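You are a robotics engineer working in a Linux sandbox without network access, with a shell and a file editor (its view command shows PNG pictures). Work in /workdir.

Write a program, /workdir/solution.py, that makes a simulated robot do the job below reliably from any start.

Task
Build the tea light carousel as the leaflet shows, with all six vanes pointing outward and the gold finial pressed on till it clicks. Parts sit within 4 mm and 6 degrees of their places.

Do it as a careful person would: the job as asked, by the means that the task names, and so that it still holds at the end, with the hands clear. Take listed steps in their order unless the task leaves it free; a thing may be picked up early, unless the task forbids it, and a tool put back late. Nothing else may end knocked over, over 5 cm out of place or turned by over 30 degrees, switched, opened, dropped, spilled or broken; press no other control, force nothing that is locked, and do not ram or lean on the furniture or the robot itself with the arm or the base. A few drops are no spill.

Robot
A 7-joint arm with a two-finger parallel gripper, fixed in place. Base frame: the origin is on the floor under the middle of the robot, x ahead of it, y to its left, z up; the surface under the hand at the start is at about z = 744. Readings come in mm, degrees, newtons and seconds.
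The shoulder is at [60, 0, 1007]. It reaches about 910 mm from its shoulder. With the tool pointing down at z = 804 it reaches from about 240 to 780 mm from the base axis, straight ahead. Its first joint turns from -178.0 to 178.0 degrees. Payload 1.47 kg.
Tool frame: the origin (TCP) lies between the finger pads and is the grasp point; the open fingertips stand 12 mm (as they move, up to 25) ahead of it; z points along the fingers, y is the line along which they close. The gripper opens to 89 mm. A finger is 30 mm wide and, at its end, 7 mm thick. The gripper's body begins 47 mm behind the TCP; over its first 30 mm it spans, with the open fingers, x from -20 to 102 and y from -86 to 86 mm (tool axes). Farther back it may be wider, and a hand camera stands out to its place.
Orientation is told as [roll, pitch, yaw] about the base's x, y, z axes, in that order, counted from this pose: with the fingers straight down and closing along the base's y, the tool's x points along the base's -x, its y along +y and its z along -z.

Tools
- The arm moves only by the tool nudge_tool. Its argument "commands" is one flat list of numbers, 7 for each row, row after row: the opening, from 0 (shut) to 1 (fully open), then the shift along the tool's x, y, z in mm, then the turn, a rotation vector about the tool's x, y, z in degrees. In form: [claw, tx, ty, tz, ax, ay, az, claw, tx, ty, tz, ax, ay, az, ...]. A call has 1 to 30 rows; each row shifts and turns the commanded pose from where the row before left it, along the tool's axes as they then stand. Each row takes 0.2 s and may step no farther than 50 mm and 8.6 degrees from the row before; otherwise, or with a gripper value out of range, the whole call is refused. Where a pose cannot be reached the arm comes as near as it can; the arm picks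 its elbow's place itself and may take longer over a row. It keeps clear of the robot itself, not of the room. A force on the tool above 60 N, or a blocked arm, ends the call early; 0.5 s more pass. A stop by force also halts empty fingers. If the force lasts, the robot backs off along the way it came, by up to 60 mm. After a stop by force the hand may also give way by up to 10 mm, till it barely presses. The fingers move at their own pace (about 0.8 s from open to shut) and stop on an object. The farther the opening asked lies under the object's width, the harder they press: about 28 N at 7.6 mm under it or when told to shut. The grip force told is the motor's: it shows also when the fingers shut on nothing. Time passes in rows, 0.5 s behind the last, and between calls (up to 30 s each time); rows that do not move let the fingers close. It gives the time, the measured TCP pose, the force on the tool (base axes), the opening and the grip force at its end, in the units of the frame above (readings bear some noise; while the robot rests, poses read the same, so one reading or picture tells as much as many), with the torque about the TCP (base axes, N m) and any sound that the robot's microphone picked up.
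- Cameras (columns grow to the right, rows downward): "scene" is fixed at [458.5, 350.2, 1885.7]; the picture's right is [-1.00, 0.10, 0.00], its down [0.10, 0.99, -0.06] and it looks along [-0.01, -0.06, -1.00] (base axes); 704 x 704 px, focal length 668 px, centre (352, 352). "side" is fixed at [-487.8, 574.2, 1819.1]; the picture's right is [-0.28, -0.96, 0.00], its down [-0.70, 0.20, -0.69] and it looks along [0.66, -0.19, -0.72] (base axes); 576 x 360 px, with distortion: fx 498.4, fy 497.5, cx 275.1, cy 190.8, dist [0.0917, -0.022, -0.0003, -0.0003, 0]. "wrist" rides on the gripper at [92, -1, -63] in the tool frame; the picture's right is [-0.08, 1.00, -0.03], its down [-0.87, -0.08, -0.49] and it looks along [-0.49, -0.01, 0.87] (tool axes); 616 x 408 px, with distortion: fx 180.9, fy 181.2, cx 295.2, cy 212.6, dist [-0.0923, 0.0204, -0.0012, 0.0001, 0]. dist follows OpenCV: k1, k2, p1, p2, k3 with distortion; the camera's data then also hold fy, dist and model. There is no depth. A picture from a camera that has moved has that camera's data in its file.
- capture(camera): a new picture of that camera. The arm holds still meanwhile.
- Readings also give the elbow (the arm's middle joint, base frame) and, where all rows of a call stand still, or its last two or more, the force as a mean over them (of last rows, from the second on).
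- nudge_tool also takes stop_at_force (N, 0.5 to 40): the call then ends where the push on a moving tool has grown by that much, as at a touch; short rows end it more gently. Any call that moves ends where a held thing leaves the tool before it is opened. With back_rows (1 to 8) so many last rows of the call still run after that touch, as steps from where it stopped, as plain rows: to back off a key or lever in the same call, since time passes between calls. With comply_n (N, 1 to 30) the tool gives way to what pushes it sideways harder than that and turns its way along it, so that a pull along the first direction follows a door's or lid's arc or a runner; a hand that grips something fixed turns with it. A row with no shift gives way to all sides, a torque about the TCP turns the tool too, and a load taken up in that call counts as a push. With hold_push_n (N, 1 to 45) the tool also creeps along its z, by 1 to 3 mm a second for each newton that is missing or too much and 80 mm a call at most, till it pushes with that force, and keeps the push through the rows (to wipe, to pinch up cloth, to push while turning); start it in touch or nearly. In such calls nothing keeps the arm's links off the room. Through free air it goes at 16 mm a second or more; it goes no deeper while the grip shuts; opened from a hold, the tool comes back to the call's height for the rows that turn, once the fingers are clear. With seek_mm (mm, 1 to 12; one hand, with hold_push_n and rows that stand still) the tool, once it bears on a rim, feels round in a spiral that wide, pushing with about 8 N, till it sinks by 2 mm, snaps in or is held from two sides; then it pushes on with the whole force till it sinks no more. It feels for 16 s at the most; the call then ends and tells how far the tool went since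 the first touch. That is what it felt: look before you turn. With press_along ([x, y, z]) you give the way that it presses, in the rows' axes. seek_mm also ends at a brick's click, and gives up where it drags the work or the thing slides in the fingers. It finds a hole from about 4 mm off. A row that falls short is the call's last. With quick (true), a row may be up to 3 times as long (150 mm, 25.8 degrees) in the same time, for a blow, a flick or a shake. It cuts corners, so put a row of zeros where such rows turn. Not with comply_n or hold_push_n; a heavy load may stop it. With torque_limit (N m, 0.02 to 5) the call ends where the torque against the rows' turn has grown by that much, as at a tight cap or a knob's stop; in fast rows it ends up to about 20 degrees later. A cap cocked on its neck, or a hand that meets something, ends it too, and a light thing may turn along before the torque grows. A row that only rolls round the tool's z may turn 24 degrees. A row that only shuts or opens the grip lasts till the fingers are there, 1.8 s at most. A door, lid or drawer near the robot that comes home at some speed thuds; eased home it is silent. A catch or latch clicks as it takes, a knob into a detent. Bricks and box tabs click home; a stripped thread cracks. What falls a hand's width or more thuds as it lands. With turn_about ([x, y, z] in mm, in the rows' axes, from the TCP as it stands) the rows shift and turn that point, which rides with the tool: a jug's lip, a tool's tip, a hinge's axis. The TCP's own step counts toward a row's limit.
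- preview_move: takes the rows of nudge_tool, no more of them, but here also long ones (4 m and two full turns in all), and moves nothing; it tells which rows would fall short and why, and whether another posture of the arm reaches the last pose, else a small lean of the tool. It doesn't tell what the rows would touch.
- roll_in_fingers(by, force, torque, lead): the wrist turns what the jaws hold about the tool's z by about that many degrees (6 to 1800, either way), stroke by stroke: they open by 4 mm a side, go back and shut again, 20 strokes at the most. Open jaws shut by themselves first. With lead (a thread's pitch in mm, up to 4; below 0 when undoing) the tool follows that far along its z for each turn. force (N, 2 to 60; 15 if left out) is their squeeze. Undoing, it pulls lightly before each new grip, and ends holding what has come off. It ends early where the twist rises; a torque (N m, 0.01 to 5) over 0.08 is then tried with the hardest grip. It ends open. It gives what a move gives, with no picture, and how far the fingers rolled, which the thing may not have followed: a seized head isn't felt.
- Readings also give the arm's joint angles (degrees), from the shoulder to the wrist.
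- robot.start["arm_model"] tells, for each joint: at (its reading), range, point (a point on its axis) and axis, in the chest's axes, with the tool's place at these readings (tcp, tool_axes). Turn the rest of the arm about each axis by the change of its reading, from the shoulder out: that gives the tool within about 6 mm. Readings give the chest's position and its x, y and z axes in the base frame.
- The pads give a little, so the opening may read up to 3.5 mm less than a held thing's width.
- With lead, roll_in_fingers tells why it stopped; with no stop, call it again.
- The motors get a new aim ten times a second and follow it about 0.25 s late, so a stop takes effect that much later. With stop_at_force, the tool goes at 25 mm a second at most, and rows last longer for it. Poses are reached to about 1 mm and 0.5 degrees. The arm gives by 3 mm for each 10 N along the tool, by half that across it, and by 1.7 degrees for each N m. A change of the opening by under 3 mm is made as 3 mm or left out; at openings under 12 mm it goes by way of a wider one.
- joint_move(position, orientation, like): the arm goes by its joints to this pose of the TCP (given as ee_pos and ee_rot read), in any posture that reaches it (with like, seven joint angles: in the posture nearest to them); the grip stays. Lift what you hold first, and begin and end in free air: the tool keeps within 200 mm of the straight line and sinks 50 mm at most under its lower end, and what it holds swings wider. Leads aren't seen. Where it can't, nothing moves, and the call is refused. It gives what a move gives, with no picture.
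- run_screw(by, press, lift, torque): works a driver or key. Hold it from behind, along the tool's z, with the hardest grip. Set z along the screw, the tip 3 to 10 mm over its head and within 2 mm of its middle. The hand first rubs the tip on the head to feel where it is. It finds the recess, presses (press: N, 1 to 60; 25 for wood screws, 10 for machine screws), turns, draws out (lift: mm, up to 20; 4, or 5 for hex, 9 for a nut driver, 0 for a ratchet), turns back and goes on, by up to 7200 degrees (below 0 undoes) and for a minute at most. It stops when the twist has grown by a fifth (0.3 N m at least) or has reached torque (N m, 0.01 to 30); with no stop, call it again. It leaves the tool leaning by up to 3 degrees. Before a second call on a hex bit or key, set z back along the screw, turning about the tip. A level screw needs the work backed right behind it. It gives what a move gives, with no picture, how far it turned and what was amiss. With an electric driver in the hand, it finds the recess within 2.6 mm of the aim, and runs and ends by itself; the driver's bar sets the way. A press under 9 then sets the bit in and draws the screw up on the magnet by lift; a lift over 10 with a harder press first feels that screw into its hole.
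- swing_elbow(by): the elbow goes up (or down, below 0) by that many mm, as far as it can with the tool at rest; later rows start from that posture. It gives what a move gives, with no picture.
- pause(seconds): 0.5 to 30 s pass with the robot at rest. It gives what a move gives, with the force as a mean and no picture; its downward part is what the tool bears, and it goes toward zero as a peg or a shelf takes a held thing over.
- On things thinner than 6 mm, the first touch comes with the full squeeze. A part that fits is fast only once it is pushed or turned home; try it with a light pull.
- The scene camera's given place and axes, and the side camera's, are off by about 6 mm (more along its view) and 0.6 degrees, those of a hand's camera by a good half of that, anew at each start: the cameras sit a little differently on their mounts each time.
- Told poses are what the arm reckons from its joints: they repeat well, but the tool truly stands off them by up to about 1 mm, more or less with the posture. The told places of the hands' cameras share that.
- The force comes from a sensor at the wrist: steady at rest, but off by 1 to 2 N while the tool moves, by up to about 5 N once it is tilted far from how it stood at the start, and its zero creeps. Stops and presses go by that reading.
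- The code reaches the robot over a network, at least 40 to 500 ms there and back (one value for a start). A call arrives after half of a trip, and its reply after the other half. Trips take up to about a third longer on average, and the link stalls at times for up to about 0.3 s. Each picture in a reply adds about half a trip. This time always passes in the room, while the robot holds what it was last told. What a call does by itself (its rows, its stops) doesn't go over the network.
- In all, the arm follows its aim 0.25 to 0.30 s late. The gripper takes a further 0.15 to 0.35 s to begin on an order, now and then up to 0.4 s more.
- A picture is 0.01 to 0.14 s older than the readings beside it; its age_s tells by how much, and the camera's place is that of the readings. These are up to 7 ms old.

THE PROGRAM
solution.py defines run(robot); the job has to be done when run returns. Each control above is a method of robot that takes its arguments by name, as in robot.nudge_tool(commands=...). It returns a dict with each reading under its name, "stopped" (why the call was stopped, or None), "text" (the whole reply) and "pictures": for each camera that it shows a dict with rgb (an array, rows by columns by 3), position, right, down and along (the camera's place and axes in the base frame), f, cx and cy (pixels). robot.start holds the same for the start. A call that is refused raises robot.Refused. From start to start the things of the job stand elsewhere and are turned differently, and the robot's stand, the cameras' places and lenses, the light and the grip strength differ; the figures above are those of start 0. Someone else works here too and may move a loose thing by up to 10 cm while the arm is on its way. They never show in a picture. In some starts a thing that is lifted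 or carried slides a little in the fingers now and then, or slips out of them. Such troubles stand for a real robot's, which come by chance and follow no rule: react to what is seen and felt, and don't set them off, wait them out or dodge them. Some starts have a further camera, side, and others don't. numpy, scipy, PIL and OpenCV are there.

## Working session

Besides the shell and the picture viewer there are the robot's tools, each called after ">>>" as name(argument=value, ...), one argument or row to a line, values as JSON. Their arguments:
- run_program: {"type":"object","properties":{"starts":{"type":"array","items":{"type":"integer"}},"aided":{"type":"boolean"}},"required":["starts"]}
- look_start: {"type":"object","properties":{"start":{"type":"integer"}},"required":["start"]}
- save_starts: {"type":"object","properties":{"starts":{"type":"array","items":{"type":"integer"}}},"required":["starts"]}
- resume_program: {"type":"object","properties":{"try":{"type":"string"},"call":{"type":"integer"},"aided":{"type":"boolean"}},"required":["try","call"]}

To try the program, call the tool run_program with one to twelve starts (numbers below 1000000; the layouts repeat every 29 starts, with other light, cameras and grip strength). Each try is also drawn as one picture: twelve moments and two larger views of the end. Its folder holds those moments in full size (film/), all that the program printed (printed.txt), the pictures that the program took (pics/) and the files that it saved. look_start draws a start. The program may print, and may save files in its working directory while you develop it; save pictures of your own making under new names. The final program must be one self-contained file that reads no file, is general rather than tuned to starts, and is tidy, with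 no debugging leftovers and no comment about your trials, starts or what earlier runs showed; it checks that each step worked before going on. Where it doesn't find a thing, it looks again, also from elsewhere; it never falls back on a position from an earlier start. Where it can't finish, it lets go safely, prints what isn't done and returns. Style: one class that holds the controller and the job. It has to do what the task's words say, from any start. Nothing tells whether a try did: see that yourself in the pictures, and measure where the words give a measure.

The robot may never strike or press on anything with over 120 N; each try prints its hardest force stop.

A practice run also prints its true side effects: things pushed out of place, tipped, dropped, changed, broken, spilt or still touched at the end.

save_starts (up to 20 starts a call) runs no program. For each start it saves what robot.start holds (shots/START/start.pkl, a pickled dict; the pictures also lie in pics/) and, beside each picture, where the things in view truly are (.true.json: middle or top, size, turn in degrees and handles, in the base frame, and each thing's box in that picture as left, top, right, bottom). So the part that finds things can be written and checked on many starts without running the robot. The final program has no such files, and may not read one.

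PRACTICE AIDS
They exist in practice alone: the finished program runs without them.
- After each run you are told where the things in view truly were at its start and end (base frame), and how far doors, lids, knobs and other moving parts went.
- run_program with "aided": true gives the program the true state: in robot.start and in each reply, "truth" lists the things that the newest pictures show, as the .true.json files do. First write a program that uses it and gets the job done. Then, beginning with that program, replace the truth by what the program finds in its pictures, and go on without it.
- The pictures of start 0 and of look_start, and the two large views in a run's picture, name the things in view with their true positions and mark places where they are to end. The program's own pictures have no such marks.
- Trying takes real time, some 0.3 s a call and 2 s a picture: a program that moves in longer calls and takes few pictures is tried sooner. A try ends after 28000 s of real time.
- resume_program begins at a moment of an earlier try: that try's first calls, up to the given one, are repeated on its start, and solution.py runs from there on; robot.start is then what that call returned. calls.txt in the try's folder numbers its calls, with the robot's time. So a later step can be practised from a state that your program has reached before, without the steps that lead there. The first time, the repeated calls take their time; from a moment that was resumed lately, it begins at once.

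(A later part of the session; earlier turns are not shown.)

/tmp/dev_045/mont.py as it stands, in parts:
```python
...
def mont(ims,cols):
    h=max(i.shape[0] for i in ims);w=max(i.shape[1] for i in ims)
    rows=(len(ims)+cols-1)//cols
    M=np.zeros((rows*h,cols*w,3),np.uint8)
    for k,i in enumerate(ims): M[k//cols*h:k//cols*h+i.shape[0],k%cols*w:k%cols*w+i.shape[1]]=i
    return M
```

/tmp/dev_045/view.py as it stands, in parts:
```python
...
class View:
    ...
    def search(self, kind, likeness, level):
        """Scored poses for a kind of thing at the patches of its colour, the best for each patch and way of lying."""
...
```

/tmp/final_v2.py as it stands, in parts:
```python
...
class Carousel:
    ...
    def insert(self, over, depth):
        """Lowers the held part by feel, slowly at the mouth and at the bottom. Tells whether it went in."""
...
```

View /workdir/v/a.png

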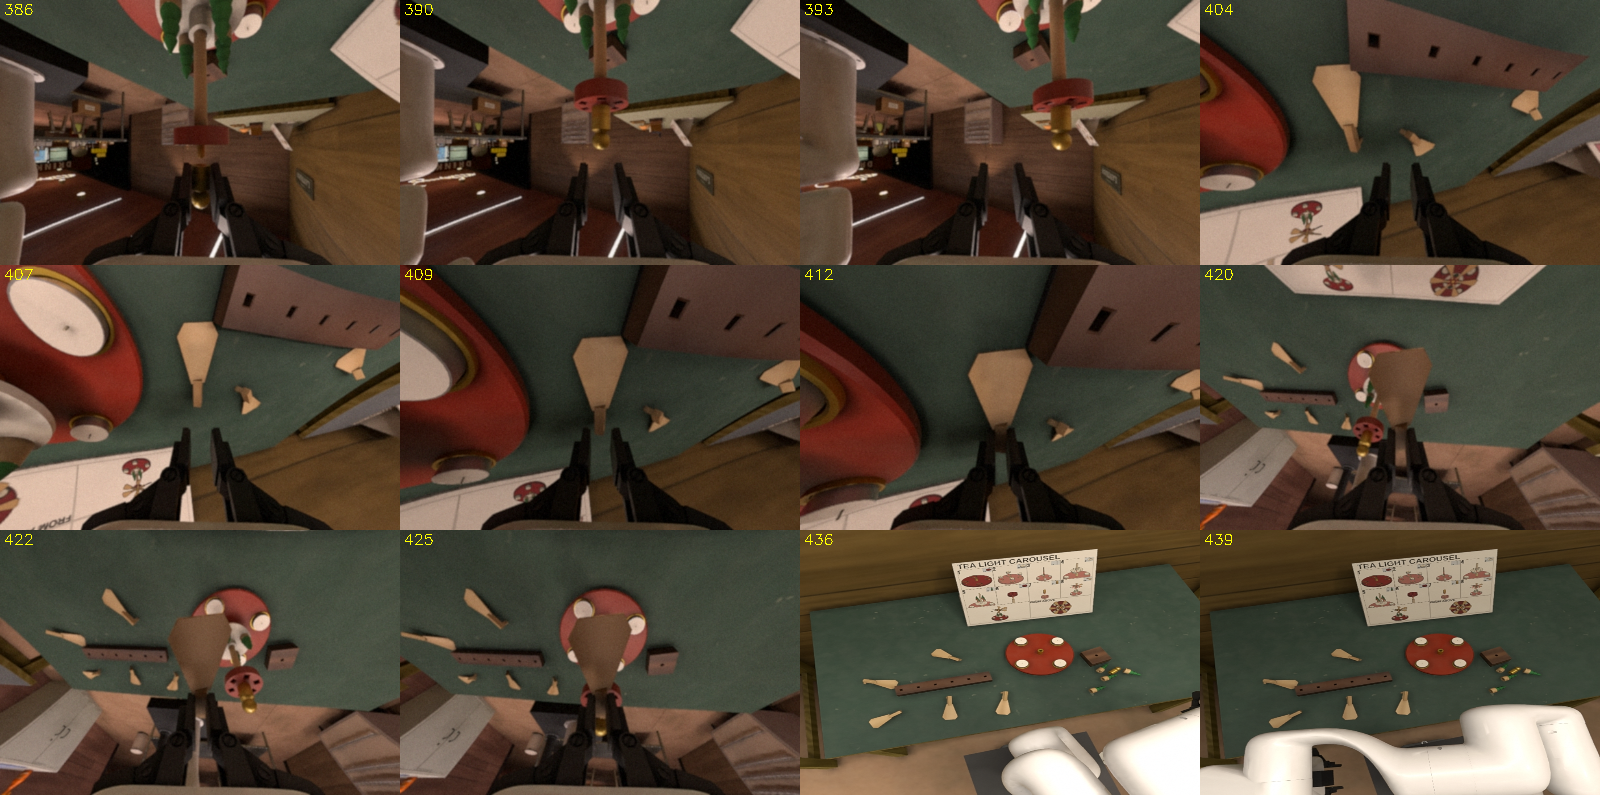

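```bash
cd /workdir && cat > solution.py <<'E'
def run(robot):
    print(robot.start["text"])
    robot.capture(camera="wrist")
    robot.capture(camera="scene")
    print(robot.pause(seconds=0.5)["text"])
E
cat dev/kin.py
```

```text
class Arm:
    """Kinematics of the arm, batched over postures."""

    def __init__(self, start):
        model = start["arm_model"]
        points = np.array(model["point"] + [model["tcp"]], float)
        axes = unit(np.array(model["axis"], float))
        tool = np.array(model["tool_axes"], float).T
        for j, angle in enumerate(model["at"]):
            back = turn(-angle * axes[j])
            points[j + 1:] = (points[j + 1:] - points[j]) @ back.T + points[j]
            axes[j + 1:] = axes[j + 1:] @ back.T
            tool = back @ tool
        self.shoulder = points[0] + np.array(start["chest position"], float)
        self.links = np.diff(points, axis=0)
        self.axes = axes
        self.cross = np.array([np.cross(np.eye(3), a) for a in axes])
        self.tool = Rotation.from_matrix(tool).as_matrix()
        self.low, self.high = np.array(model["range"], float).T

    def forward(self, q):
        """Joint points (the TCP last), joint axes and tool axes for postures q."""
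        a = np.radians(np.atleast_2d(q))
        R = np.broadcast_to(np.eye(3), (len(a), 3, 3))
        points, axes = [np.broadcast_to(self.shoulder, (len(a), 3))], []
        for j, K in enumerate(self.cross):
            axes.append(R @ self.axes[j])
            s, c = np.sin(a[:, j, None, None]), np.cos(a[:, j, None, None])
            R = R @ (np.eye(3) + s * K + (1 - c) * (K @ K))
            points.append(points[-1] + R @ self.links[j])
        return np.stack(points, 1), np.stack(axes, 1), R @ self.tool

    def balls(self, q):
        """Centres and radii of balls that cover the arm from the shoulder to the flange."""
        points, axes, R = (each[0] for each in self.forward(q))
        elbow, wrist = points[3], points[5]
        forearm = wrist + axes[4] * ((elbow - wrist) @ axes[4])
        stretches = [(self.shoulder, elbow, 5, 90), (forearm, wrist, 8, 68), (wrist, wrist, 1, 78),
                     (points[7] - 175 * R[:, 2], points[7] - 265 * R[:, 2], 4, 52)]
        return (np.vstack([np.linspace(a, b, n) for a, b, n, _ in stretches]),
                np.concatenate([np.full(n, radius) for _, _, n, radius in stretches]))

    def seed(self, p, R):
        """An elbow-up posture near each pose."""
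        wrist = p - 247 * R[:, :, 2] - self.shoulder
        heading = np.arctan2(wrist[:, 1], wrist[:, 0])
        ahead = np.stack([np.cos(heading), np.sin(heading), 0 * heading], 1)
        pitch = np.arctan2((R[:, :, 2] * ahead).sum(1), -R[:, 2, 2])
        r = np.hypot(wrist[:, 0], wrist[:, 1]) - 76 * np.cos(pitch)
        h = wrist[:, 2] - 76 * np.sin(pitch)
        d = np.clip(np.hypot(r, h), 120, 640)
        upper, fore = 297.7, 351.2
        q = np.zeros((len(p), 7))
        q[:, 0] = np.degrees(heading)
        q[:, 1] = np.degrees(np.arctan2(r, h) - np.arccos((upper**2 + d**2 - fore**2) / (2 * upper * d))) - 10.2
        q[:, 3] = 202.9 - np.degrees(np.arccos((upper**2 + fore**2 - d**2) / (2 * upper * fore)))
        q[:, 5] = 180 - np.degrees(pitch) - q[:, 1] - q[:, 3]
        rest = self.forward(q)[2].transpose(0, 2, 1) @ R
        q[:, 6] = np.degrees(np.arctan2(rest[:, 1, 0] - rest[:, 0, 1], rest[:, 0, 0] + rest[:, 1, 1]))
        return q

    def solve(self, p, R, q=None):
        """Postures for the poses, and how awkward each is (inf where out of reach)."""
        p, R = np.reshape(p, (-1, 3)).astype(float), np.reshape(R, (-1, 3, 3))
        q = self.seed(p, R) if q is None else np.array(np.broadcast_to(q, (len(p), 7)), float)
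        low, high = self.low + 10, self.high - 10
        low[[3, 5]] = 36, 5
        ease = np.tile([1, 1, 0.35, 1, 1, 1, 1.0], (len(q), 1))
        for _ in range(22):
            q = np.clip(q, low, high)
            points, axes, now = self.forward(q)
            J = np.concatenate([np.cross(axes, points[:, -1:] - points[:, :-1]) / 300, axes], 2).transpose(0, 2, 1)
            miss = np.concatenate([(p - points[:, -1]) / 300,
                                   Rotation.from_matrix(R @ now.transpose(0, 2, 1)).as_rotvec()], 1)
            free = ease
            for _ in range(2):
                W = J * free[:, None]
                step = np.linalg.solve(W @ J.transpose(0, 2, 1) + 1e-3 * np.eye(6), miss[..., None])
                step = (W.transpose(0, 2, 1) @ step)[..., 0]
                free = ease * ~((q <= low) & (step < 0) | (q >= high) & (step > 0))
            q = q + np.degrees(step) / np.maximum(1, np.abs(step).max(1, keepdims=True) / 0.3)
        q = np.clip(q, low, high)
        nimble = np.linalg.svd(J, compute_uv=False)[:, -1]
        awkward = (0.1 / nimble) ** 2 + (q[:, 2] / 50) ** 2 + (q[:, 4] / 100) ** 2 + (q[:, 6] / 160) ** 6
        awkward += (np.maximum(195 - np.hypot(*(points[:, 3, :2] - MAST).T), 0) / 25) ** 2
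        stretched = (np.maximum(62 - q[:, 3], 0) / 12) ** 2
        return q, np.where((np.abs(miss).max(1) < 2e-3) & (awkward < 4), awkward + stretched, np.inf)
```

>>> resume_program(
  try="046_start154",
  call=428,
)

```text
start 154: the program ran to its end; ended at 765 s after 3 calls; force stops 0; side effects: carousel vane4 is still touched; carousel spindle does not stay where it was left; carousel turntable does not stay where it was left; carousel tree1 does not stay where it was left; carousel tree0 does not stay where it was left; carousel tree2 does not stay where it was left; picture: runs/047_start154/film.png
truly, at the start (base frame, mm): carousel base middle [532.0, -116.0, 754.0], turned 75.0 degrees; tea light middle [350.0, -168.0, 739.0], turned 33.0 degrees; tea light middle [327.0, -385.0, 739.0], turned -79.0 degrees; tea light middle [586.0, -527.0, 739.0], turned -110.0 degrees; tea light middle [600.0, -256.0, 739.0], turned -118.0 degrees; carousel spindle middle [470.0, -274.0, 833.0], turned -49.0 degrees; turntable middle [354.0, -70.0, 744.0], turned -17.0 degrees; fir tree middle [543.0, -371.0, 758.0], turned -162.0 degrees; fir tree middle [332.0, -297.0, 758.0], turned -116.0 degrees; fir tree middle [564.0, -418.0, 758.0], turned 113.0 degrees; fir tree middle [757.0, -440.0, 758.0], turned -64.0 degrees; vane hub middle [299.0, 158.0, 739.0], turned 101.0 degrees; wooden vane middle [524.0, 381.0, 738.0], turned -115.0 degrees; wooden vane middle [368.0, 388.0, 738.0], turned 108.0 degrees; wooden vane middle [362.0, 209.0, 738.0], turned 167.0 degrees; wooden vane middle [602.0, 161.0, 738.0], turned 43.0 degrees
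truly, at the end (base frame, mm): carousel base middle [532.0, -116.0, 754.0], turned 75.0 degrees; tea light middle [571.0, -185.0, 757.0], turned 34.0 degrees; tea light middle [492.0, -46.0, 757.0], turned 9.0 degrees; tea light middle [463.0, -156.0, 757.0], turned 157.0 degrees; tea light middle [602.0, -76.0, 757.0], turned -61.0 degrees; carousel spindle middle [531.0, -117.0, 851.0], turned 17.0 degrees; turntable middle [532.0, -116.0, 805.0], turned 118.0 degrees; fir tree middle [547.0, -146.0, 825.0], turned 107.0 degrees; fir tree middle [561.0, -101.0, 825.0], turned -40.0 degrees; fir tree middle [517.0, -88.0, 825.0], turned 9.0 degrees; fir tree middle [503.0, -132.0, 824.0], turned -29.0 degrees; vane hub middle [530.0, -118.0, 926.0], turned 1.0 degrees; wooden vane middle [524.0, 381.0, 738.0], turned -115.0 degrees; wooden vane middle [368.0, 388.0, 738.0], turned 108.0 degrees; wooden vane middle [362.0, 209.0, 738.0], turned 167.0 degrees; wooden vane middle [602.0, 161.0, 738.0], turned 43.0 degrees
time: 763.4
ee_pos: [567.2, -117.0, 969.4]
ee_rot: [-3.1, -12.5, -179.6]
ft_force: [-0.2, 0.4, -1.4]
mean force: [-0.27, 0.45, -1.45]
ft_torque: [0.02, -0.01, 0.0]
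gripper_width: 11.1
grip_force: 27.8
joint angles: [-24.3, 21.1, 13.8, 88.0, -4.3, 84.4, -10.0]
elbow: [205.1, -51.0, 1261.9]
joints allow a turn about the tool's z of: [190.0, -170.0]
chest position: [-0.2, 0.1, 1007.0]
chest axes: [[1.0, 0.0, 0.0], [0.0, 1.0, 0.0], [0.0, 0.0, 1.0]]
time: 764.8
ee_pos: [567.2, -117.0, 969.5]
ee_rot: [-3.1, -12.5, -179.6]
ft_force: [-0.2, 0.2, -1.3]
mean force: [-0.19, 0.31, -1.37]
ft_torque: [0.01, -0.02, -0.01]
gripper_width: 11.1
grip_force: 27.6
joint angles: [-24.3, 21.1, 13.8, 88.0, -4.3, 84.4, -10.0]
elbow: [205.1, -51.0, 1261.9]
chest position: [-0.2, 0.1, 1007.0]
chest axes: [[1.0, 0.0, 0.0], [0.0, 1.0, 0.0], [0.0, 0.0, 1.0]]
```

```bash
cd /workdir && cp solution.py /tmp/probe.py && cp /tmp/final_v2.py solution.py && ls runs/047_start154/pics | tail -8 && python3 - <<'E'
import glob,json,cv2,numpy as np,sys
sys.path.insert(0,'dev');from mont import mont
F=sorted(glob.glob('runs/047_start154/pics/*wrist.png'),key=lambda f:int(f.split('/')[-1].split('_')[0]))
ims=[]
for f in ['runs/046_start154/pics/472_wrist.png',F[-1]]:
    j=json.load(open(f[:-3]+'json'));print(j['position'],j['along'],j['right'])
    ims.append(cv2.resize(cv2.imread(f)[110:350,200:420],None,fx=2.2,fy=2.2,interpolation=cv2.INTER_CUBIC))
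cv2.imwrite('v/a.png',mont(ims,2))
E
```

```text
477_wrist.json
477_wrist.png
478_scene.json
478_scene.png
[669.3, -119.3, 1024.9] [-0.6422, 0.074, -0.763] [-0.029, -0.997, -0.0723]
[667.4, -119.8, 1015.4] [-0.6458, 0.0776, -0.7596] [-0.0293, -0.9966, -0.077]
```

View /workdir/v/a.png

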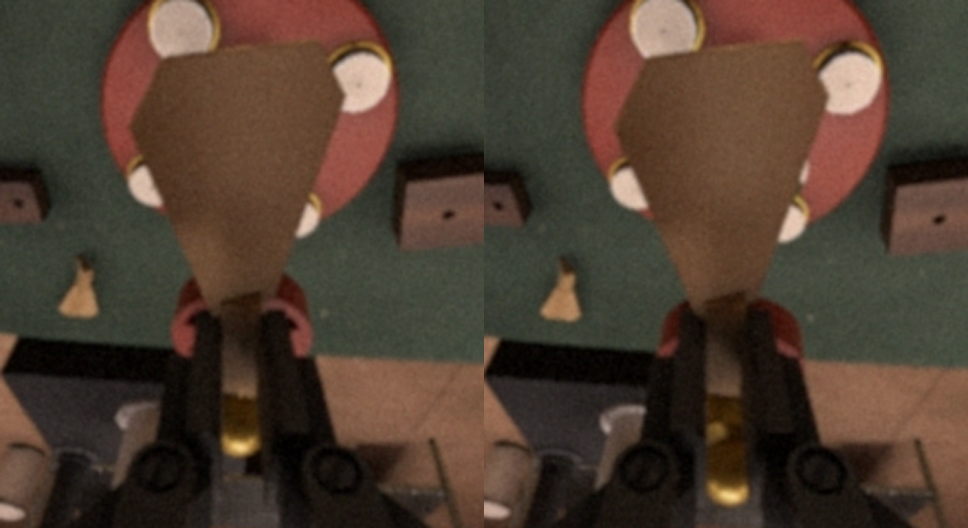

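```bash
cd /workdir && cat > solution.py <<'E'
def run(robot):
    print(robot.start["stopped"])
    print("\n".join(l for l in robot.start["text"].split("\n") if not l.startswith(("chest", "elbow", "joint"))))
    robot.capture(camera="wrist")
    robot.capture(camera="side")
    print(robot.pause(seconds=0.5)["ee_pos"])
E
grep -h "^truly" /dev/null; grep -h calibrated runs/*_start{9,38,67,96,125}/printed.txt | cut -c1-60
```

```text
23 48s calibrated 0.932 730.95 [ 531.49 -116.38  730.95] 29.
24 49s calibrated 0.932 731.35 [ 531.52 -116.39  731.35] 29.
24 48s calibrated 0.932 731.82 [ 531.51 -116.29  731.82] 29.
21 45s calibrated 0.94 731.5 [ 532.07 -116.    731.5 ] 29.78
21 45s calibrated 0.94 731.5 [ 531.98 -116.21  731.5 ] 29.74
21 38s calibrated 0.941 730.92 [ 531.26 -115.39  730.92] 29.
23 47s calibrated 0.932 731.76 [ 532.43 -116.16  731.76] 29.
21 44s calibrated 0.939 730.6 [ 531.74 -115.09  730.6 ] 29.8
21 45s calibrated 0.943 731.09 [ 531.36 -115.1   731.09] 29.
```

>>> resume_program(
  try="046_start154",
  call=426,
)

```text
start 154: the program ran to its end; ended at 762 s after 3 calls; force stops 0; side effects: carousel vane4 is still touched; picture: runs/048_start154/film.png
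truly, at the start (base frame, mm): carousel base middle [532.0, -116.0, 754.0], turned 75.0 degrees; tea light middle [350.0, -168.0, 739.0], turned 33.0 degrees; tea light middle [327.0, -385.0, 739.0], turned -79.0 degrees; tea light middle [586.0, -527.0, 739.0], turned -110.0 degrees; tea light middle [600.0, -256.0, 739.0], turned -118.0 degrees; carousel spindle middle [470.0, -274.0, 833.0], turned -49.0 degrees; turntable middle [354.0, -70.0, 744.0], turned -17.0 degrees; fir tree middle [543.0, -371.0, 758.0], turned -162.0 degrees; fir tree middle [332.0, -297.0, 758.0], turned -116.0 degrees; fir tree middle [564.0, -418.0, 758.0], turned 113.0 degrees; fir tree middle [757.0, -440.0, 758.0], turned -64.0 degrees; vane hub middle [299.0, 158.0, 739.0], turned 101.0 degrees; wooden vane middle [524.0, 381.0, 738.0], turned -115.0 degrees; wooden vane middle [368.0, 388.0, 738.0], turned 108.0 degrees; wooden vane middle [362.0, 209.0, 738.0], turned 167.0 degrees; wooden vane middle [602.0, 161.0, 738.0], turned 43.0 degrees
truly, at the end (base frame, mm): carousel base middle [532.0, -116.0, 754.0], turned 75.0 degrees; tea light middle [571.0, -185.0, 757.0], turned 34.0 degrees; tea light middle [492.0, -46.0, 757.0], turned 9.0 degrees; tea light middle [463.0, -156.0, 757.0], turned 157.0 degrees; tea light middle [602.0, -76.0, 757.0], turned -61.0 degrees; carousel spindle middle [532.0, -117.0, 846.0], turned 18.0 degrees; turntable middle [532.0, -116.0, 800.0], turned 118.0 degrees; fir tree middle [548.0, -145.0, 820.0], turned 107.0 degrees; fir tree middle [561.0, -101.0, 820.0], turned -40.0 degrees; fir tree middle [517.0, -88.0, 820.0], turned 9.0 degrees; fir tree middle [504.0, -132.0, 820.0], turned -29.0 degrees; vane hub middle [532.0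, -118.0, 922.0], turned 1.0 degrees; wooden vane middle [524.0, 381.0, 738.0], turned -115.0 degrees; wooden vane middle [368.0, 388.0, 738.0], turned 108.0 degrees; wooden vane middle [362.0, 209.0, 738.0], turned 167.0 degrees; wooden vane middle [602.0, 161.0, 738.0], turned 43.0 degrees
stopped in row 15: the force on the tool changed by as much as was asked; the commanded pose now lies on the row's line, as far along as the tool got
time: 760.2
ee_pos: [570.0, -117.2, 963.8]
ee_rot: [-3.5, -12.6, -179.5]
ft_force: [0.1, 0.4, 0.7]
ft_torque: [-0.01, 0.03, 0.0]
gripper_width: 11.1
grip_force: 27.6
stopped in row 15: the force on the tool changed by as much as was asked; the commanded pose now lies on the row's line, as far along as the tool got
[569.0, -116.8, 963.8]
```

>>> resume_program(
  try="046_start154",
  call=427,
)

```text
start 154: the program ran to its end; ended at 763 s after 3 calls; force stops 0; side effects: carousel vane4 is still touched; carousel vane4 does not stay where it was left; picture: runs/049_start154/film.png
truly, at the start (base frame, mm): carousel base middle [532.0, -116.0, 754.0], turned 75.0 degrees; tea light middle [350.0, -168.0, 739.0], turned 33.0 degrees; tea light middle [327.0, -385.0, 739.0], turned -79.0 degrees; tea light middle [586.0, -527.0, 739.0], turned -110.0 degrees; tea light middle [600.0, -256.0, 739.0], turned -118.0 degrees; carousel spindle middle [470.0, -274.0, 833.0], turned -49.0 degrees; turntable middle [354.0, -70.0, 744.0], turned -17.0 degrees; fir tree middle [543.0, -371.0, 758.0], turned -162.0 degrees; fir tree middle [332.0, -297.0, 758.0], turned -116.0 degrees; fir tree middle [564.0, -418.0, 758.0], turned 113.0 degrees; fir tree middle [757.0, -440.0, 758.0], turned -64.0 degrees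; vane hub middle [299.0, 158.0, 739.0], turned 101.0 degrees; wooden vane middle [524.0, 381.0, 738.0], turned -115.0 degrees; wooden vane middle [368.0, 388.0, 738.0], turned 108.0 degrees; wooden vane middle [362.0, 209.0, 738.0], turned 167.0 degrees; wooden vane middle [602.0, 161.0, 738.0], turned 43.0 degrees
truly, at the end (base frame, mm): carousel base middle [532.0, -116.0, 754.0], turned 75.0 degrees; tea light middle [571.0, -185.0, 757.0], turned 34.0 degrees; tea light middle [492.0, -46.0, 757.0], turned 9.0 degrees; tea light middle [463.0, -156.0, 757.0], turned 157.0 degrees; tea light middle [602.0, -76.0, 757.0], turned -61.0 degrees; carousel spindle middle [533.0, -117.0, 846.0], turned 18.0 degrees; turntable middle [533.0, -116.0, 800.0], turned 118.0 degrees; fir tree middle [548.0, -145.0, 820.0], turned 107.0 degrees; fir tree middle [561.0, -101.0, 820.0], turned -40.0 degrees; fir tree middle [518.0, -88.0, 820.0], turned 9.0 degrees; fir tree middle [504.0, -132.0, 820.0], turned -29.0 degrees; vane hub middle [533.0, -117.0, 922.0], turned 1.0 degrees; wooden vane middle [524.0, 381.0, 738.0], turned -115.0 degrees; wooden vane middle [368.0, 388.0, 738.0], turned 108.0 degrees; wooden vane middle [362.0, 209.0, 738.0], turned 167.0 degrees; wooden vane middle [602.0, 161.0, 738.0], turned 43.0 degrees
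None
time: 761.8
ee_pos: [570.2, -116.7, 963.1]
ee_rot: [-3.4, -11.8, -179.5]
ft_force: [1.0, 0.5, 8.5]
ft_torque: [0.08, 0.16, -0.02]
gripper_width: 11.1
grip_force: 27.6
[570.1, -116.6, 962.8]
```

```bash
cd /workdir && cp /tmp/final_v2.py solution.py && python3 - <<'E'
import glob,re
n=0
for f in sorted(glob.glob('runs/0[2-4]*/printed.txt')):
    L=[re.sub(' +',' ',l.strip()) for l in open(f) if l.strip() and not l.strip().startswith('!')];part=''
    for i,l in enumerate(L):
        if '=====' in l: part=l.split('===== ')[1]
        if part=='vane' and ' bearer ' in l and len(l.split('[')[-1].split())>=3 and i+3<len(L) and ' feel ' in L[i+1] and (' feel ' in L[i-1] or ' feel ' in L[i-2]):
            n+=1;k=i+1;z=[]
            while k<len(L) and ' feel ' in L[k]: z.append((int(L[k].split()[0]),round(float(re.findall(r'-?\d+\.\d*',L[k].split('off')[1])[2])-2,1)));k+=1
            if len(z)>1 or ' fingers ' not in L[k] or z[-1][1]>2.3:
                nxt=[x for x in L[k:k+5] if 'inhand' in x or 'seat' in x or 'vane' in x][:1]
                print(f.split('/')[1],z,'LET GO' if ' fingers ' in L[k] else 'PULLED',nxt and nxt[0][9:80])
print(n)
E
grep -n "def measure_bearer" -A32 dev/job2.py | cut -d- -f2-
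```

```text
022_start15 [(391, 11.5), (393, 12.2), (395, 6.3), (396, 6.0)] PULLED []
022_start15 [(404, 6.1), (405, 5.8), (407, 11.9), (409, 12.1), (411, 12.6)] PULLED o go): the vane did not go in.
022_start15 [(540, 8.3), (541, 7.9), (543, 12.4), (545, 9.2), (546, 6.8)] PULLED []
022_start15 [(554, 5.9), (555, 5.8), (557, 12.0), (559, 12.2), (561, 5.9), (562, 5.9)] PULLED o go): the vane did not go in.
027_start60 [(569, 11.7)] PULLED []
027_start60 [(578, 9.1), (579, 6.9), (581, 9.4), (582, 6.8), (584, 11.6)] PULLED []
027_start60 [(593, 13.2), (595, 0.5)] LET GO  seat 0.77 [-0.11 0.18 0.41] [-1.31 1.65 0.06]
034_start45 [(433, 7.4), (434, -0.5)] LET GO seat 0.74 [ 0.1 -0.01 0.13] [-1.72 2.44 -0.2 ]
034_start63 [(544, -1.8)] PULLED  seat 0.79 [ 0.25 -0.35 0.91] [-1.22 1.66 0.22]
035_start76 [(516, -1.8)] PULLED seat 0.85 [0.01 0.07 0.12] [-0.3 2.57 0.33]
035_start89 [(598, 11.8)] PULLED []
035_start89 [(605, -1.4)] PULLED  seat 0.82 [-1.38 0.34 -0.65] [-1.36 1.7 0.13]
037_start88 [(635, -2.1)] PULLED  seat 0.79 [ 0. -0.14 0.16] [-1.31 1.65 0.23]
037_start95 [(485, 7.5), (486, -0.0)] LET GO seat 0.8 [0.96 0.05 0.32] [-1.01 3.01 0.35]
037_start95 [(605, 11.6)] PULLED []
038_start102 [(439, 7.8), (440, -0.5)] LET GO seat 0.7 [0.53 0.05 0.35] [-0.66 2.69 -0.3 ]
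038_start103 [(452, -1.8)] PULLED seat 0.81 [-0.15 -0.15 0.08] [-2.97 2.66 0.09]
039_start121 [(533, 6.2), (534, -0.3)] LET GO  seat 0.8 [-0.08 0. 0.36] [-1.35 2.26 0.15]
039_start130 [(432, -2.3)] PULLED seat 0.65 [ 0.52 -0.32 0.33] [-1.45 2.48 0.37]
042_start111 [(595, -1.8)] PULLED  seat 0.84 [ 0.2 -0.02 -0.28] [-1.18 1.58 0.13]
042_start20 [(582, -1.9)] PULLED  seat 0.83 [ 0.11 -0.1 -0.12] [-1.11 1.64 0.12]
042_start50 [(580, 3.0), (581, -1.0)] LET GO  seat 0.76 [-0.57 0.01 0.47] [ 0.24 1.97 -0.05]
043_start57 [(606, -2.5)] PULLED  seat 0.82 [ 0.1 -0.23 0.58] [-1.68 1.4 0.39]
043_start71 [(549, -2.1)] PULLED  inhand True [ 0.06 0.13 -0.21] [-1.03 -1.84 -0.17] [-0.22 0.14] 0.77
044_start109 [(448, -2.4)] PULLED seat 0.78 [ 0.32 -0.08 0.02] [-1.69 4.34 1.32]
044_start79 [(468, -1.5)] PULLED seat 0.8 [ 0.09 -0.14 -0.37] [-1.8 3.47 0.39]
044_start85 [(450, -1.4)] PULLED seat 0.86 [0.9 0.03 0.4 ] [-0.81 3.61 0.83]
044_start86 [(473, 9.9), (474, -0.6)] LET GO seat 0.77 [ 0.1 -0.16 0.32] [-0.72 2.44 -0.21]
045_start112 [(615, -1.8)] PULLED  seat 0.67 [-0.61 0.27 -0.26] [ 0.24 0.51 -0.37]
045_start115 [(584, 2.8), (585, -0.6)] LET GO  seat 0.83 [-0.43 0.12 -0.03] [-0.92 2.49 0.26]
045_start150 [(550, -1.9)] PULLED  seat 0.86 [ 0.28 -0.06 0.46] [0.17 3.06 0.42]
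707
379:    def measure_bearer(self, bearer, views):
        """Updates the pose of a built-in part that takes the next one; it has some play and may have spun."""
        kind, shape, blockers = bearer.kind, bearer.with_riders(), self.blockers(bearer, bearer.riders)
        tilt = 0.6 if bearer.bearer else 0.05

        def fitted(pose):
            height = self.seat_pose(bearer.name, 0).p[2] if bearer.bearer else self.level
            upright = Pose([*pose.p[:2], height], rz(azimuth_of(pose.R[:, 0])))
            return fit(views, shape, pose, [2, 2, 0.3, tilt, tilt, 3 if kind.period else 0.01], blockers, upright,
                       reaches=(4, 3, 2, 1.5, 1, 1))

        def doubt(result):
            spun = azimuth_of(results[0].pose.R.T @ result.pose.R[:, 0])
            return 0 if result is results[0] else 0.3 if abs(spun) > 30 and abs(wrap(spun, kind.period)) < 4 else 0.05

        results = [fitted(bearer.pose)]
        if results[0].supports.max() < 0.5:
            results += [fitted(bearer.pose.shifted(4 * toward(azimuth))) for azimuth in range(0, 360, 60)]
        if kind.period and len(views) < 3:
            pose = max(results, key=lambda each: each.supports.sum()).pose
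            results += [fitted(view.best_turn(kind, pose, blockers, shape if bearer.bearer else None)) for view in views]
        result = max(results, key=lambda each: each.supports.sum() - doubt(each))
        self.gain = result.supports  #D
        if result.supports.max() < 0.3:
            raise Trouble(f"the {bearer.name} is not where it was")
        bearer.move_to(result.pose)
```

```bash
cd /workdir && grep -n "    def " dev/job2.py | cut -c1-90 | tr '\n' ';' | sed 's/    def //g'; echo; python3 - <<'E'
import re
t=open('/workdir/dev/job2.py').read()
for name in ('survey','take_stock','update_things','merge','sort_out'):
    m=re.search(r'    def %s\(.*?(?=\n    def )'%name,t,re.S)
    if m: print(m.group(0))
E
cat > /tmp/probe2.py <<'E'
def run(robot):
    def show(r): print(r["stopped"], r["ee_pos"], r["ft_force"], r.get("mean force"), [l for l in r["text"].split("\n") if not l.startswith(("chest", "elbow", "joint", "ee_", "ft_", "grip", "time", "mean"))])
    show(robot.nudge_tool(commands=[1, -40, 0, 0, 0, 0, 0] * 11 + [1, 0, 0, 0, 0, 0, 0] * 2))
    show(robot.nudge_tool(commands=[1, 20, 0, 0, 0, 0, 0] + [1, 0, 0, 0, 0, 0, 0] * 2))
    show(robot.nudge_tool(commands=[1, 40, 0, 0, 0, 0, 0] * 6 + [1, 0, 0, 0, 0, 0, 0] * 2))
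    for k in range(3):
        show(robot.nudge_tool(commands=[1, 0, 0, 5, 0, 0, 0] * 3, stop_at_force=6))
        show(robot.pause(seconds=0.5))
        show(robot.nudge_tool(commands=[1, 0, 0, -5, 0, 0, 0] * 3 + [1, 0, 0, 0, 0, 0, 0] * 2))
        show(robot.pause(seconds=1))
E
cp /tmp/probe2.py solution.py
```

```text
4:look(self, camera="wrist"):;12:look_from_beside(self, pose):;20:blockers(self, thing, but=()):;25:hidden_by_robot(self, view, posture):;31:parking_places(self):;43:viewpoint(self, point, distance, azimuth, lean):;53:overviews(self):;72:inside_table(self, point):;75:survey(self, wanted):;88:track_base(self, view):;95:track_riders(self, bearer, view, hidden):;111:unexplained(self, view, kind, but=None):;123:read_table(self, view, hidden):;138:likeliest(self, view, kind, likeness, hidden):;162:mirages_at(self, kind, pose):;167:miss(self, thing):;173:over_rack(self, pose):;176:sight_base(self, view, guess):;188:calibrate(self):;205:    unpack(x):;208:    miss(expected, sight):;214:    misses(x):;240:ways_to_lie(self, thing, rests, turns):;249:sunk(self, points):;254:which_way_up(self, kind, pose, views):;256:    wood_at_peg(pose):;273:recognise(self, thing, views, reach=30, least=0.38):;281:    judged(pose, spread):;289:    triangulated(pose):;294:    slid(poses):;315:check_neighbours(self, thing, view):;330:look_at_hold(self):;360:lookouts(self, bearer, over):;365:    clear(pose):;369:    merit(pose):;379:measure_bearer(self, bearer, views):;384:    fitted(pose):;390:    doubt(result):;
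    def survey(self, wanted):
        """Finds what has moved or is not known yet; for the wanted kinds it looks all over the table."""
        for count, (view, hidden) in enumerate(self.overviews()):
            if count == 0 and self.all("base"):
                self.track_base(view)
                for bearer in self.all("hub") + (self.all("turntable") if self.next_part() in ("tree", None) else []):
                    self.track_riders(bearer, view, hidden)
                self.things = [thing for thing in self.things if thing.bearer or thing is self.held
                               or thing.name == "base" or not view.lacks(thing, hidden, 0.45)]
            self.read_table(view, hidden)
            if all(len(self.all(name)) == self.kinds[name].count for name in (wanted if count else self.kinds)):
                break
```

>>> resume_program(
  try="045_start145",
  call=0,
)

```text
refused: call: 1 to 673 in that try
```

```bash
cd /workdir && cp /tmp/probe2.py solution.py && sed -n 53,71p dev/job2.py && sed -n 88,172p dev/job2.py && grep -n "def lacks" -A14 dev/view.py | cut -d- -f2-
```

```text
    def overviews(self):
        """Pictures of the table, each with the mask of what the robot hides, from one place after another."""
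        for pose in self.parking_places():
            self.travel(pose)
            view = self.look("scene")
            rim = cv2.convexHull(cv2.findNonZero(view.table_mask().astype(np.uint8)))[:, 0]
            self.table = view.on_level(rim, self.level)[:, :2].astype(np.float32)
            yield view, self.hidden_by_robot(view, self.joints)
        sights = [(base.middle + 60 * toward(azimuth), 240, azimuth, 10)
                  for base in self.all("base") for azimuth in azimuth_of(base.pose.p) + np.array([-140, -40, 40, 140])]
        sights += [((self.arm.shoulder + radius * toward(azimuth)) * [1, 1, 0] + self.level * UP, 380, azimuth, -25)
                   for azimuth, radius in product(range(-100, 101, 40), (380, 640))]
        for sight in sights:
            pose = self.viewpoint(*sight) if self.inside_table(sight[0]) > -50 else None
            if pose:
                self.travel(pose)
                view = self.look()
                yield view, view.gripper_mask(3)

    def track_base(self, view):
        base = self.the("base")
        score, pose = view.slide(base.kind, base.pose, view.paints["red"], 130)
        if score > 0.3 and apart(pose, base.pose)[0] > 8:
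            base.move_to(view.best_turn(base.kind, pose, ()))
            base.seen_close = False

    def track_riders(self, bearer, view, hidden):
        """Follows a hub or turntable that may have spun by its vanes or trees, and forgets those that are gone."""
        riders, scored = [thing for thing in bearer.riders if thing.name != "finial"], []
        for thing in self.things:
            if thing not in riders and thing.middle[2] > bearer.middle[2] + 20:
                hidden = hidden | view.covered_by(thing.kind.shape.solids, thing.pose, 2)
        for angle in range(0, 360, 3) if riders else [0]:
            pose = bearer.pose @ Pose(R=rz(angle))
            shares = [view.share(rider.kind, pose @ bearer.pose.inv() @ rider.pose, hidden) for rider in riders]
            scored.append(((np.nan_to_num(shares, nan=0.5) + 0.12 * (angle == 0)).sum(), pose))
        bearer.move_to(best(scored)[1])
        for rider in riders:
            if view.lacks(rider, hidden, 0.2):
                bearer.riders.remove(rider)
                self.things.remove(rider)

    def unexplained(self, view, kind, but=None):
        """The mask of a picture without the known things, save for flat ones on which a thing of a kind would show."""
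        free = np.ones(view.size[::-1], bool)
        for thing in self.things:
            solids, grow = thing.kind.shape.solids, 2
            flat = thing.name in ("base", "turntable", "hub", "rack", "block") or thing.name == "tea light" and thing.bearer
            if flat and thing.kind.paint != kind.paint:
                solids, grow = [solid for solid in solids if kind.paint == "gold" and solid.paint in ("gold", "wood")], 1
            if thing is not but:
                free &= ~view.covered_by(solids, thing.pose, grow)
        return free

    def read_table(self, view, hidden):
        """Adds the missing things that a picture shows. With a holder, the wooden parts are read anew."""
        table = view.table_mask()
        for kind in self.kinds.values():
            paint = view.paints[kind.paint] * ~hidden * (True if kind.name in ("leaflet", "spindle") else table)
            while len(self.all(kind.name)) < kind.count:
                pose = self.likeliest(view, kind, paint * self.unexplained(view, kind), hidden)
                if not pose:
                    break
                if kind.name in ("rack", "block"):
                    self.things = [thing for thing in self.things if thing.kind.paint != "wood" or thing.seen_close]
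                reaches = (5, 4, 3, 2, 1.5) if kind.name == "leaflet" else (2, 1.5, 1)
                pose = fit([view], kind.shape, pose, [3, 3, 0.01, 0.01, 0.01, 3], reaches=reaches).pose
                self.things.append(Thing(kind, pose))

    def likeliest(self, view, kind, likeness, hidden):
        """The likeliest pose for a kind of thing, if there is one; after failures less will do.

        What is seen from a low angle at the table's edge may be the floor, so it counts less."""
        scored, may_have_fallen = [], self.failures and kind.name == self.next_part()
        for score, pose in view.search(kind, likeness, self.level):
            if kind.name in STEPS and unit(view.at - pose.p)[2] < 0.7 and self.inside_table(pose(kind.shape.middle)) < 20:
                score -= 0.3
            if kind.name == "vane" and pose.R[2, 2] > 0.99:
                score += 0.15 if self.over_rack(pose) else -1
            if kind.name in (*DISCS, "spindle") and pose.R[2, 2] < 0.5 and not may_have_fallen:
                continue
            if score > (0.45 if self.failures < 3 else 0.28) and not (kind.name == "spindle" and pose.R[2, 2] > 0.9):
                scored.append((score - 0.1 * (abs(pose.R[2, 2] - kind.rests[0].R[2, 2]) > 0.5), pose))
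        for block in self.all("block") if kind.name == "spindle" else ():
            if view.slide(kind, block.pose @ kind.rests[0], likeness, 3)[0] > 0.2:
                scored.append((2, block.pose @ kind.rests[0]))
        if self.calibrated and kind.name == self.next_part():
            seats = [self.seat_pose(kind.name, slot) for slot in self.free_slots(kind.name)]
            scored += [(0.5, seat) for seat in seats if view.share(kind, seat, hidden) > 0.65]
        scored = [(score - 0.5 * self.mirages_at(kind, pose), pose)
                  for score, pose in scored if self.mirages_at(kind, pose) < 2]
        return best(scored)[1] if scored else None

    def mirages_at(self, kind, pose):
        """How often a close look has found no such thing there."""
        middle = pose(kind.shape.middle)
        return sum(name == kind.name and np.linalg.norm(place - middle) < 15 for name, place in self.mirages)

    def miss(self, thing):
        self.mirages.append((thing.name, thing.middle))
        if not thing.bearer and thing.name != "base":
            self.things.remove(thing)
        raise Trouble(f"a {thing.name} is not where it was seen")

172:    def lacks(self, thing, hidden, least):
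        """Whether a thing has left its place: a part's colour is missing there, or the table shows in another's."""
        if thing.name in STEPS:
            return self.share(thing.kind, thing.pose, hidden) < least
        return 1 - self.share(thing.kind, thing.pose, hidden, "table") < least + 0.2

    def is_plain(self, solid, pose):
        """Whether the picture is smooth where a small body ought to show; None if that is out of sight."""
        logs = np.log(self.rgb.mean(2) + 4)
        detail = np.abs(cv2.GaussianBlur(logs, (0, 0), 0.9) - cv2.GaussianBlur(logs, (0, 0), 2.0))
        mask = self.covered_by([solid], pose, 0)
        shown = mask & ~self.gripper_mask(4)
        return detail[shown].max() < 0.033 if shown.sum() > 0.9 * mask.sum() else None

    def slide(self, kind, pose, likeness, reach):
```

>>> resume_program(
  try="045_start145",
  call=1,
)

```text
start 145: the program ran to its end; ended at 33 s after 15 calls; force stops 0; side effects: none; picture: runs/050_start145/film.png
truly, at the start (base frame, mm): carousel base middle [442.0, 252.0, 768.0], turned -61.0 degrees; tea light middle [382.0, 38.0, 752.0], turned -78.0 degrees; tea light middle [493.0, 11.0, 752.0], turned -113.0 degrees; tea light middle [734.0, -77.0, 752.0], turned -41.0 degrees; tea light middle [640.0, 216.0, 752.0], turned -46.0 degrees; carousel spindle middle [532.0, 98.0, 849.0], turned -13.0 degrees; turntable middle [290.0, 362.0, 758.0], turned -31.0 degrees; fir tree middle [746.0, 195.0, 772.0], turned -70.0 degrees; fir tree middle [799.0, 241.0, 772.0], turned 22.0 degrees; fir tree middle [677.0, 71.0, 772.0], turned -96.0 degrees; fir tree middle [592.0, -26.0, 772.0], turned -133.0 degrees; vane hub middle [148.0, 638.0, 752.0], turned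 43.0 degrees; wooden vane middle [239.0, 445.0, 751.0], turned -145.0 degrees; wooden vane middle [135.0, 474.0, 751.0], turned -124.0 degrees; wooden vane middle [582.0, 314.0, 751.0], turned -65.0 degrees; wooden vane middle [371.0, 523.0, 770.0], turned 52.0 degrees
truly, at the end (base frame, mm): carousel base middle [442.0, 252.0, 768.0], turned -61.0 degrees; tea light middle [382.0, 38.0, 752.0], turned -78.0 degrees; tea light middle [493.0, 11.0, 752.0], turned -113.0 degrees; tea light middle [734.0, -77.0, 752.0], turned -41.0 degrees; tea light middle [640.0, 216.0, 752.0], turned -46.0 degrees; carousel spindle middle [532.0, 98.0, 849.0], turned -13.0 degrees; turntable middle [290.0, 362.0, 758.0], turned -31.0 degrees; fir tree middle [746.0, 195.0, 772.0], turned -70.0 degrees; fir tree middle [799.0, 241.0, 772.0], turned 22.0 degrees; fir tree middle [677.0, 71.0, 772.0], turned -96.0 degrees; fir tree middle [592.0, -26.0, 772.0], turned -133.0 degrees; vane hub middle [148.0, 638.0, 752.0], turned 43.0 degrees; wooden vane middle [239.0, 445.0, 751.0], turned -145.0 degrees; wooden vane middle [135.0, 474.0, 751.0], turned -124.0 degrees; wooden vane middle [582.0, 314.0, 751.0], turned -65.0 degrees; wooden vane middle [371.0, 523.0, 770.0], turned 52.0 degrees
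None [466.6, 308.9, 1163.3] [0.1, 0.0, 0.0] [0.19, 0.49, 0.27] []
None [459.4, 289.9, 1161.6] [0.2, -0.3, 0.1] [0.17, -0.43, -0.06] []
None [377.1, 66.3, 1138.5] [-0.2, -0.1, -0.1] [-0.12, -0.46, -0.13] []
None [376.6, 67.5, 1123.5] [0.0, -0.4, -0.2] None []
None [376.5, 67.4, 1123.6] [0.0, -0.1, 0.3] [0.11, -0.12, 0.0] []
None [377.5, 65.9, 1138.6] [-0.1, 0.2, 0.0] [-0.16, 0.04, -0.14] []
None [377.5, 66.0, 1138.5] [-0.2, 0.0, -0.1] [-0.03, 0.12, -0.14] []
None [376.6, 67.6, 1123.7] [0.2, 0.2, -0.2] None []
None [376.6, 67.6, 1124.0] [0.3, 0.2, -0.2] [0.18, 0.15, -0.15] []
None [377.6, 66.4, 1138.6] [0.3, -0.2, -0.1] [0.14, -0.23, -0.15] []
None [377.5, 66.4, 1138.6] [0.3, -0.3, -0.2] [0.18, -0.28, -0.26] []
None [377.1, 68.2, 1123.7] [0.0, -0.2, -0.1] None []
None [377.1, 68.1, 1123.9] [-0.2, -0.2, 0.0] [0.01, -0.21, 0.02] []
None [378.1, 66.1, 1138.5] [0.2, -0.3, -0.4] [0.04, -0.19, -0.14] []
None [378.1, 66.1, 1138.4] [-0.1, 0.0, -0.1] [0.09, -0.24, -0.22] []
```

```bash
cd /workdir && cat > solution.py <<'E'
def run(robot):
    def show(r): print(r["stopped"], r["ee_pos"], [l for l in r["text"].split("\n") if not l.startswith(("chest", "elbow", "joint", "ee_", "ft_", "grip", "time", "mean"))])
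    show(robot.nudge_tool(commands=[1, -40, 0, 0, 0, 0, 0] * 17 + [1, 0, 0, 0, 0, 0, 0] * 2))
    for k in range(4):
        show(robot.nudge_tool(commands=[1, 30, 0, 0, 0, 0, 0] + [1, 0, 0, 0, 0, 0, 0] * 2))
E
```

```text
(no output)
```

>>> resume_program(
  try="045_start145",
  call=1,
)

```text
start 145: the program ran to its end; ended at 14 s after 5 calls; force stops 0; side effects: none; picture: runs/051_start145/film.png
truly, at the start (base frame, mm): carousel base middle [442.0, 252.0, 768.0], turned -61.0 degrees; tea light middle [382.0, 38.0, 752.0], turned -78.0 degrees; tea light middle [493.0, 11.0, 752.0], turned -113.0 degrees; tea light middle [734.0, -77.0, 752.0], turned -41.0 degrees; tea light middle [640.0, 216.0, 752.0], turned -46.0 degrees; carousel spindle middle [532.0, 98.0, 849.0], turned -13.0 degrees; turntable middle [290.0, 362.0, 758.0], turned -31.0 degrees; fir tree middle [746.0, 195.0, 772.0], turned -70.0 degrees; fir tree middle [799.0, 241.0, 772.0], turned 22.0 degrees; fir tree middle [677.0, 71.0, 772.0], turned -96.0 degrees; fir tree middle [592.0, -26.0, 772.0], turned -133.0 degrees; vane hub middle [148.0, 638.0, 752.0], turned 43.0 degrees; wooden vane middle [239.0, 445.0, 751.0], turned -145.0 degrees; wooden vane middle [135.0, 474.0, 751.0], turned -124.0 degrees; wooden vane middle [582.0, 314.0, 751.0], turned -65.0 degrees; wooden vane middle [371.0, 523.0, 770.0], turned 52.0 degrees
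truly, at the end (base frame, mm): carousel base middle [442.0, 252.0, 768.0], turned -61.0 degrees; tea light middle [382.0, 38.0, 752.0], turned -78.0 degrees; tea light middle [493.0, 11.0, 752.0], turned -113.0 degrees; tea light middle [734.0, -77.0, 752.0], turned -41.0 degrees; tea light middle [640.0, 216.0, 752.0], turned -46.0 degrees; carousel spindle middle [532.0, 98.0, 849.0], turned -13.0 degrees; turntable middle [290.0, 362.0, 758.0], turned -31.0 degrees; fir tree middle [746.0, 195.0, 772.0], turned -70.0 degrees; fir tree middle [799.0, 241.0, 772.0], turned 22.0 degrees; fir tree middle [677.0, 71.0, 772.0], turned -96.0 degrees; fir tree middle [592.0, -26.0, 772.0], turned -133.0 degrees; vane hub middle [148.0, 638.0, 752.0], turned 43.0 degrees; wooden vane middle [239.0, 445.0, 751.0], turned -145.0 degrees; wooden vane middle [135.0, 474.0, 751.0], turned -124.0 degrees; wooden vane middle [582.0, 314.0, 751.0], turned -65.0 degrees; wooden vane middle [371.0, 523.0, 770.0], turned 52.0 degrees
None [498.1, 395.6, 1172.5] ['out of reach, approached as far as the arm can: row 14 (row 14: the arm is stretched; short by 28.0 mm and 0.0 degrees)']
None [488.1, 367.1, 1170.0] []
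None [477.3, 339.1, 1167.6] []
None [466.8, 310.6, 1164.4] []
None [456.7, 282.7, 1160.9] []
```

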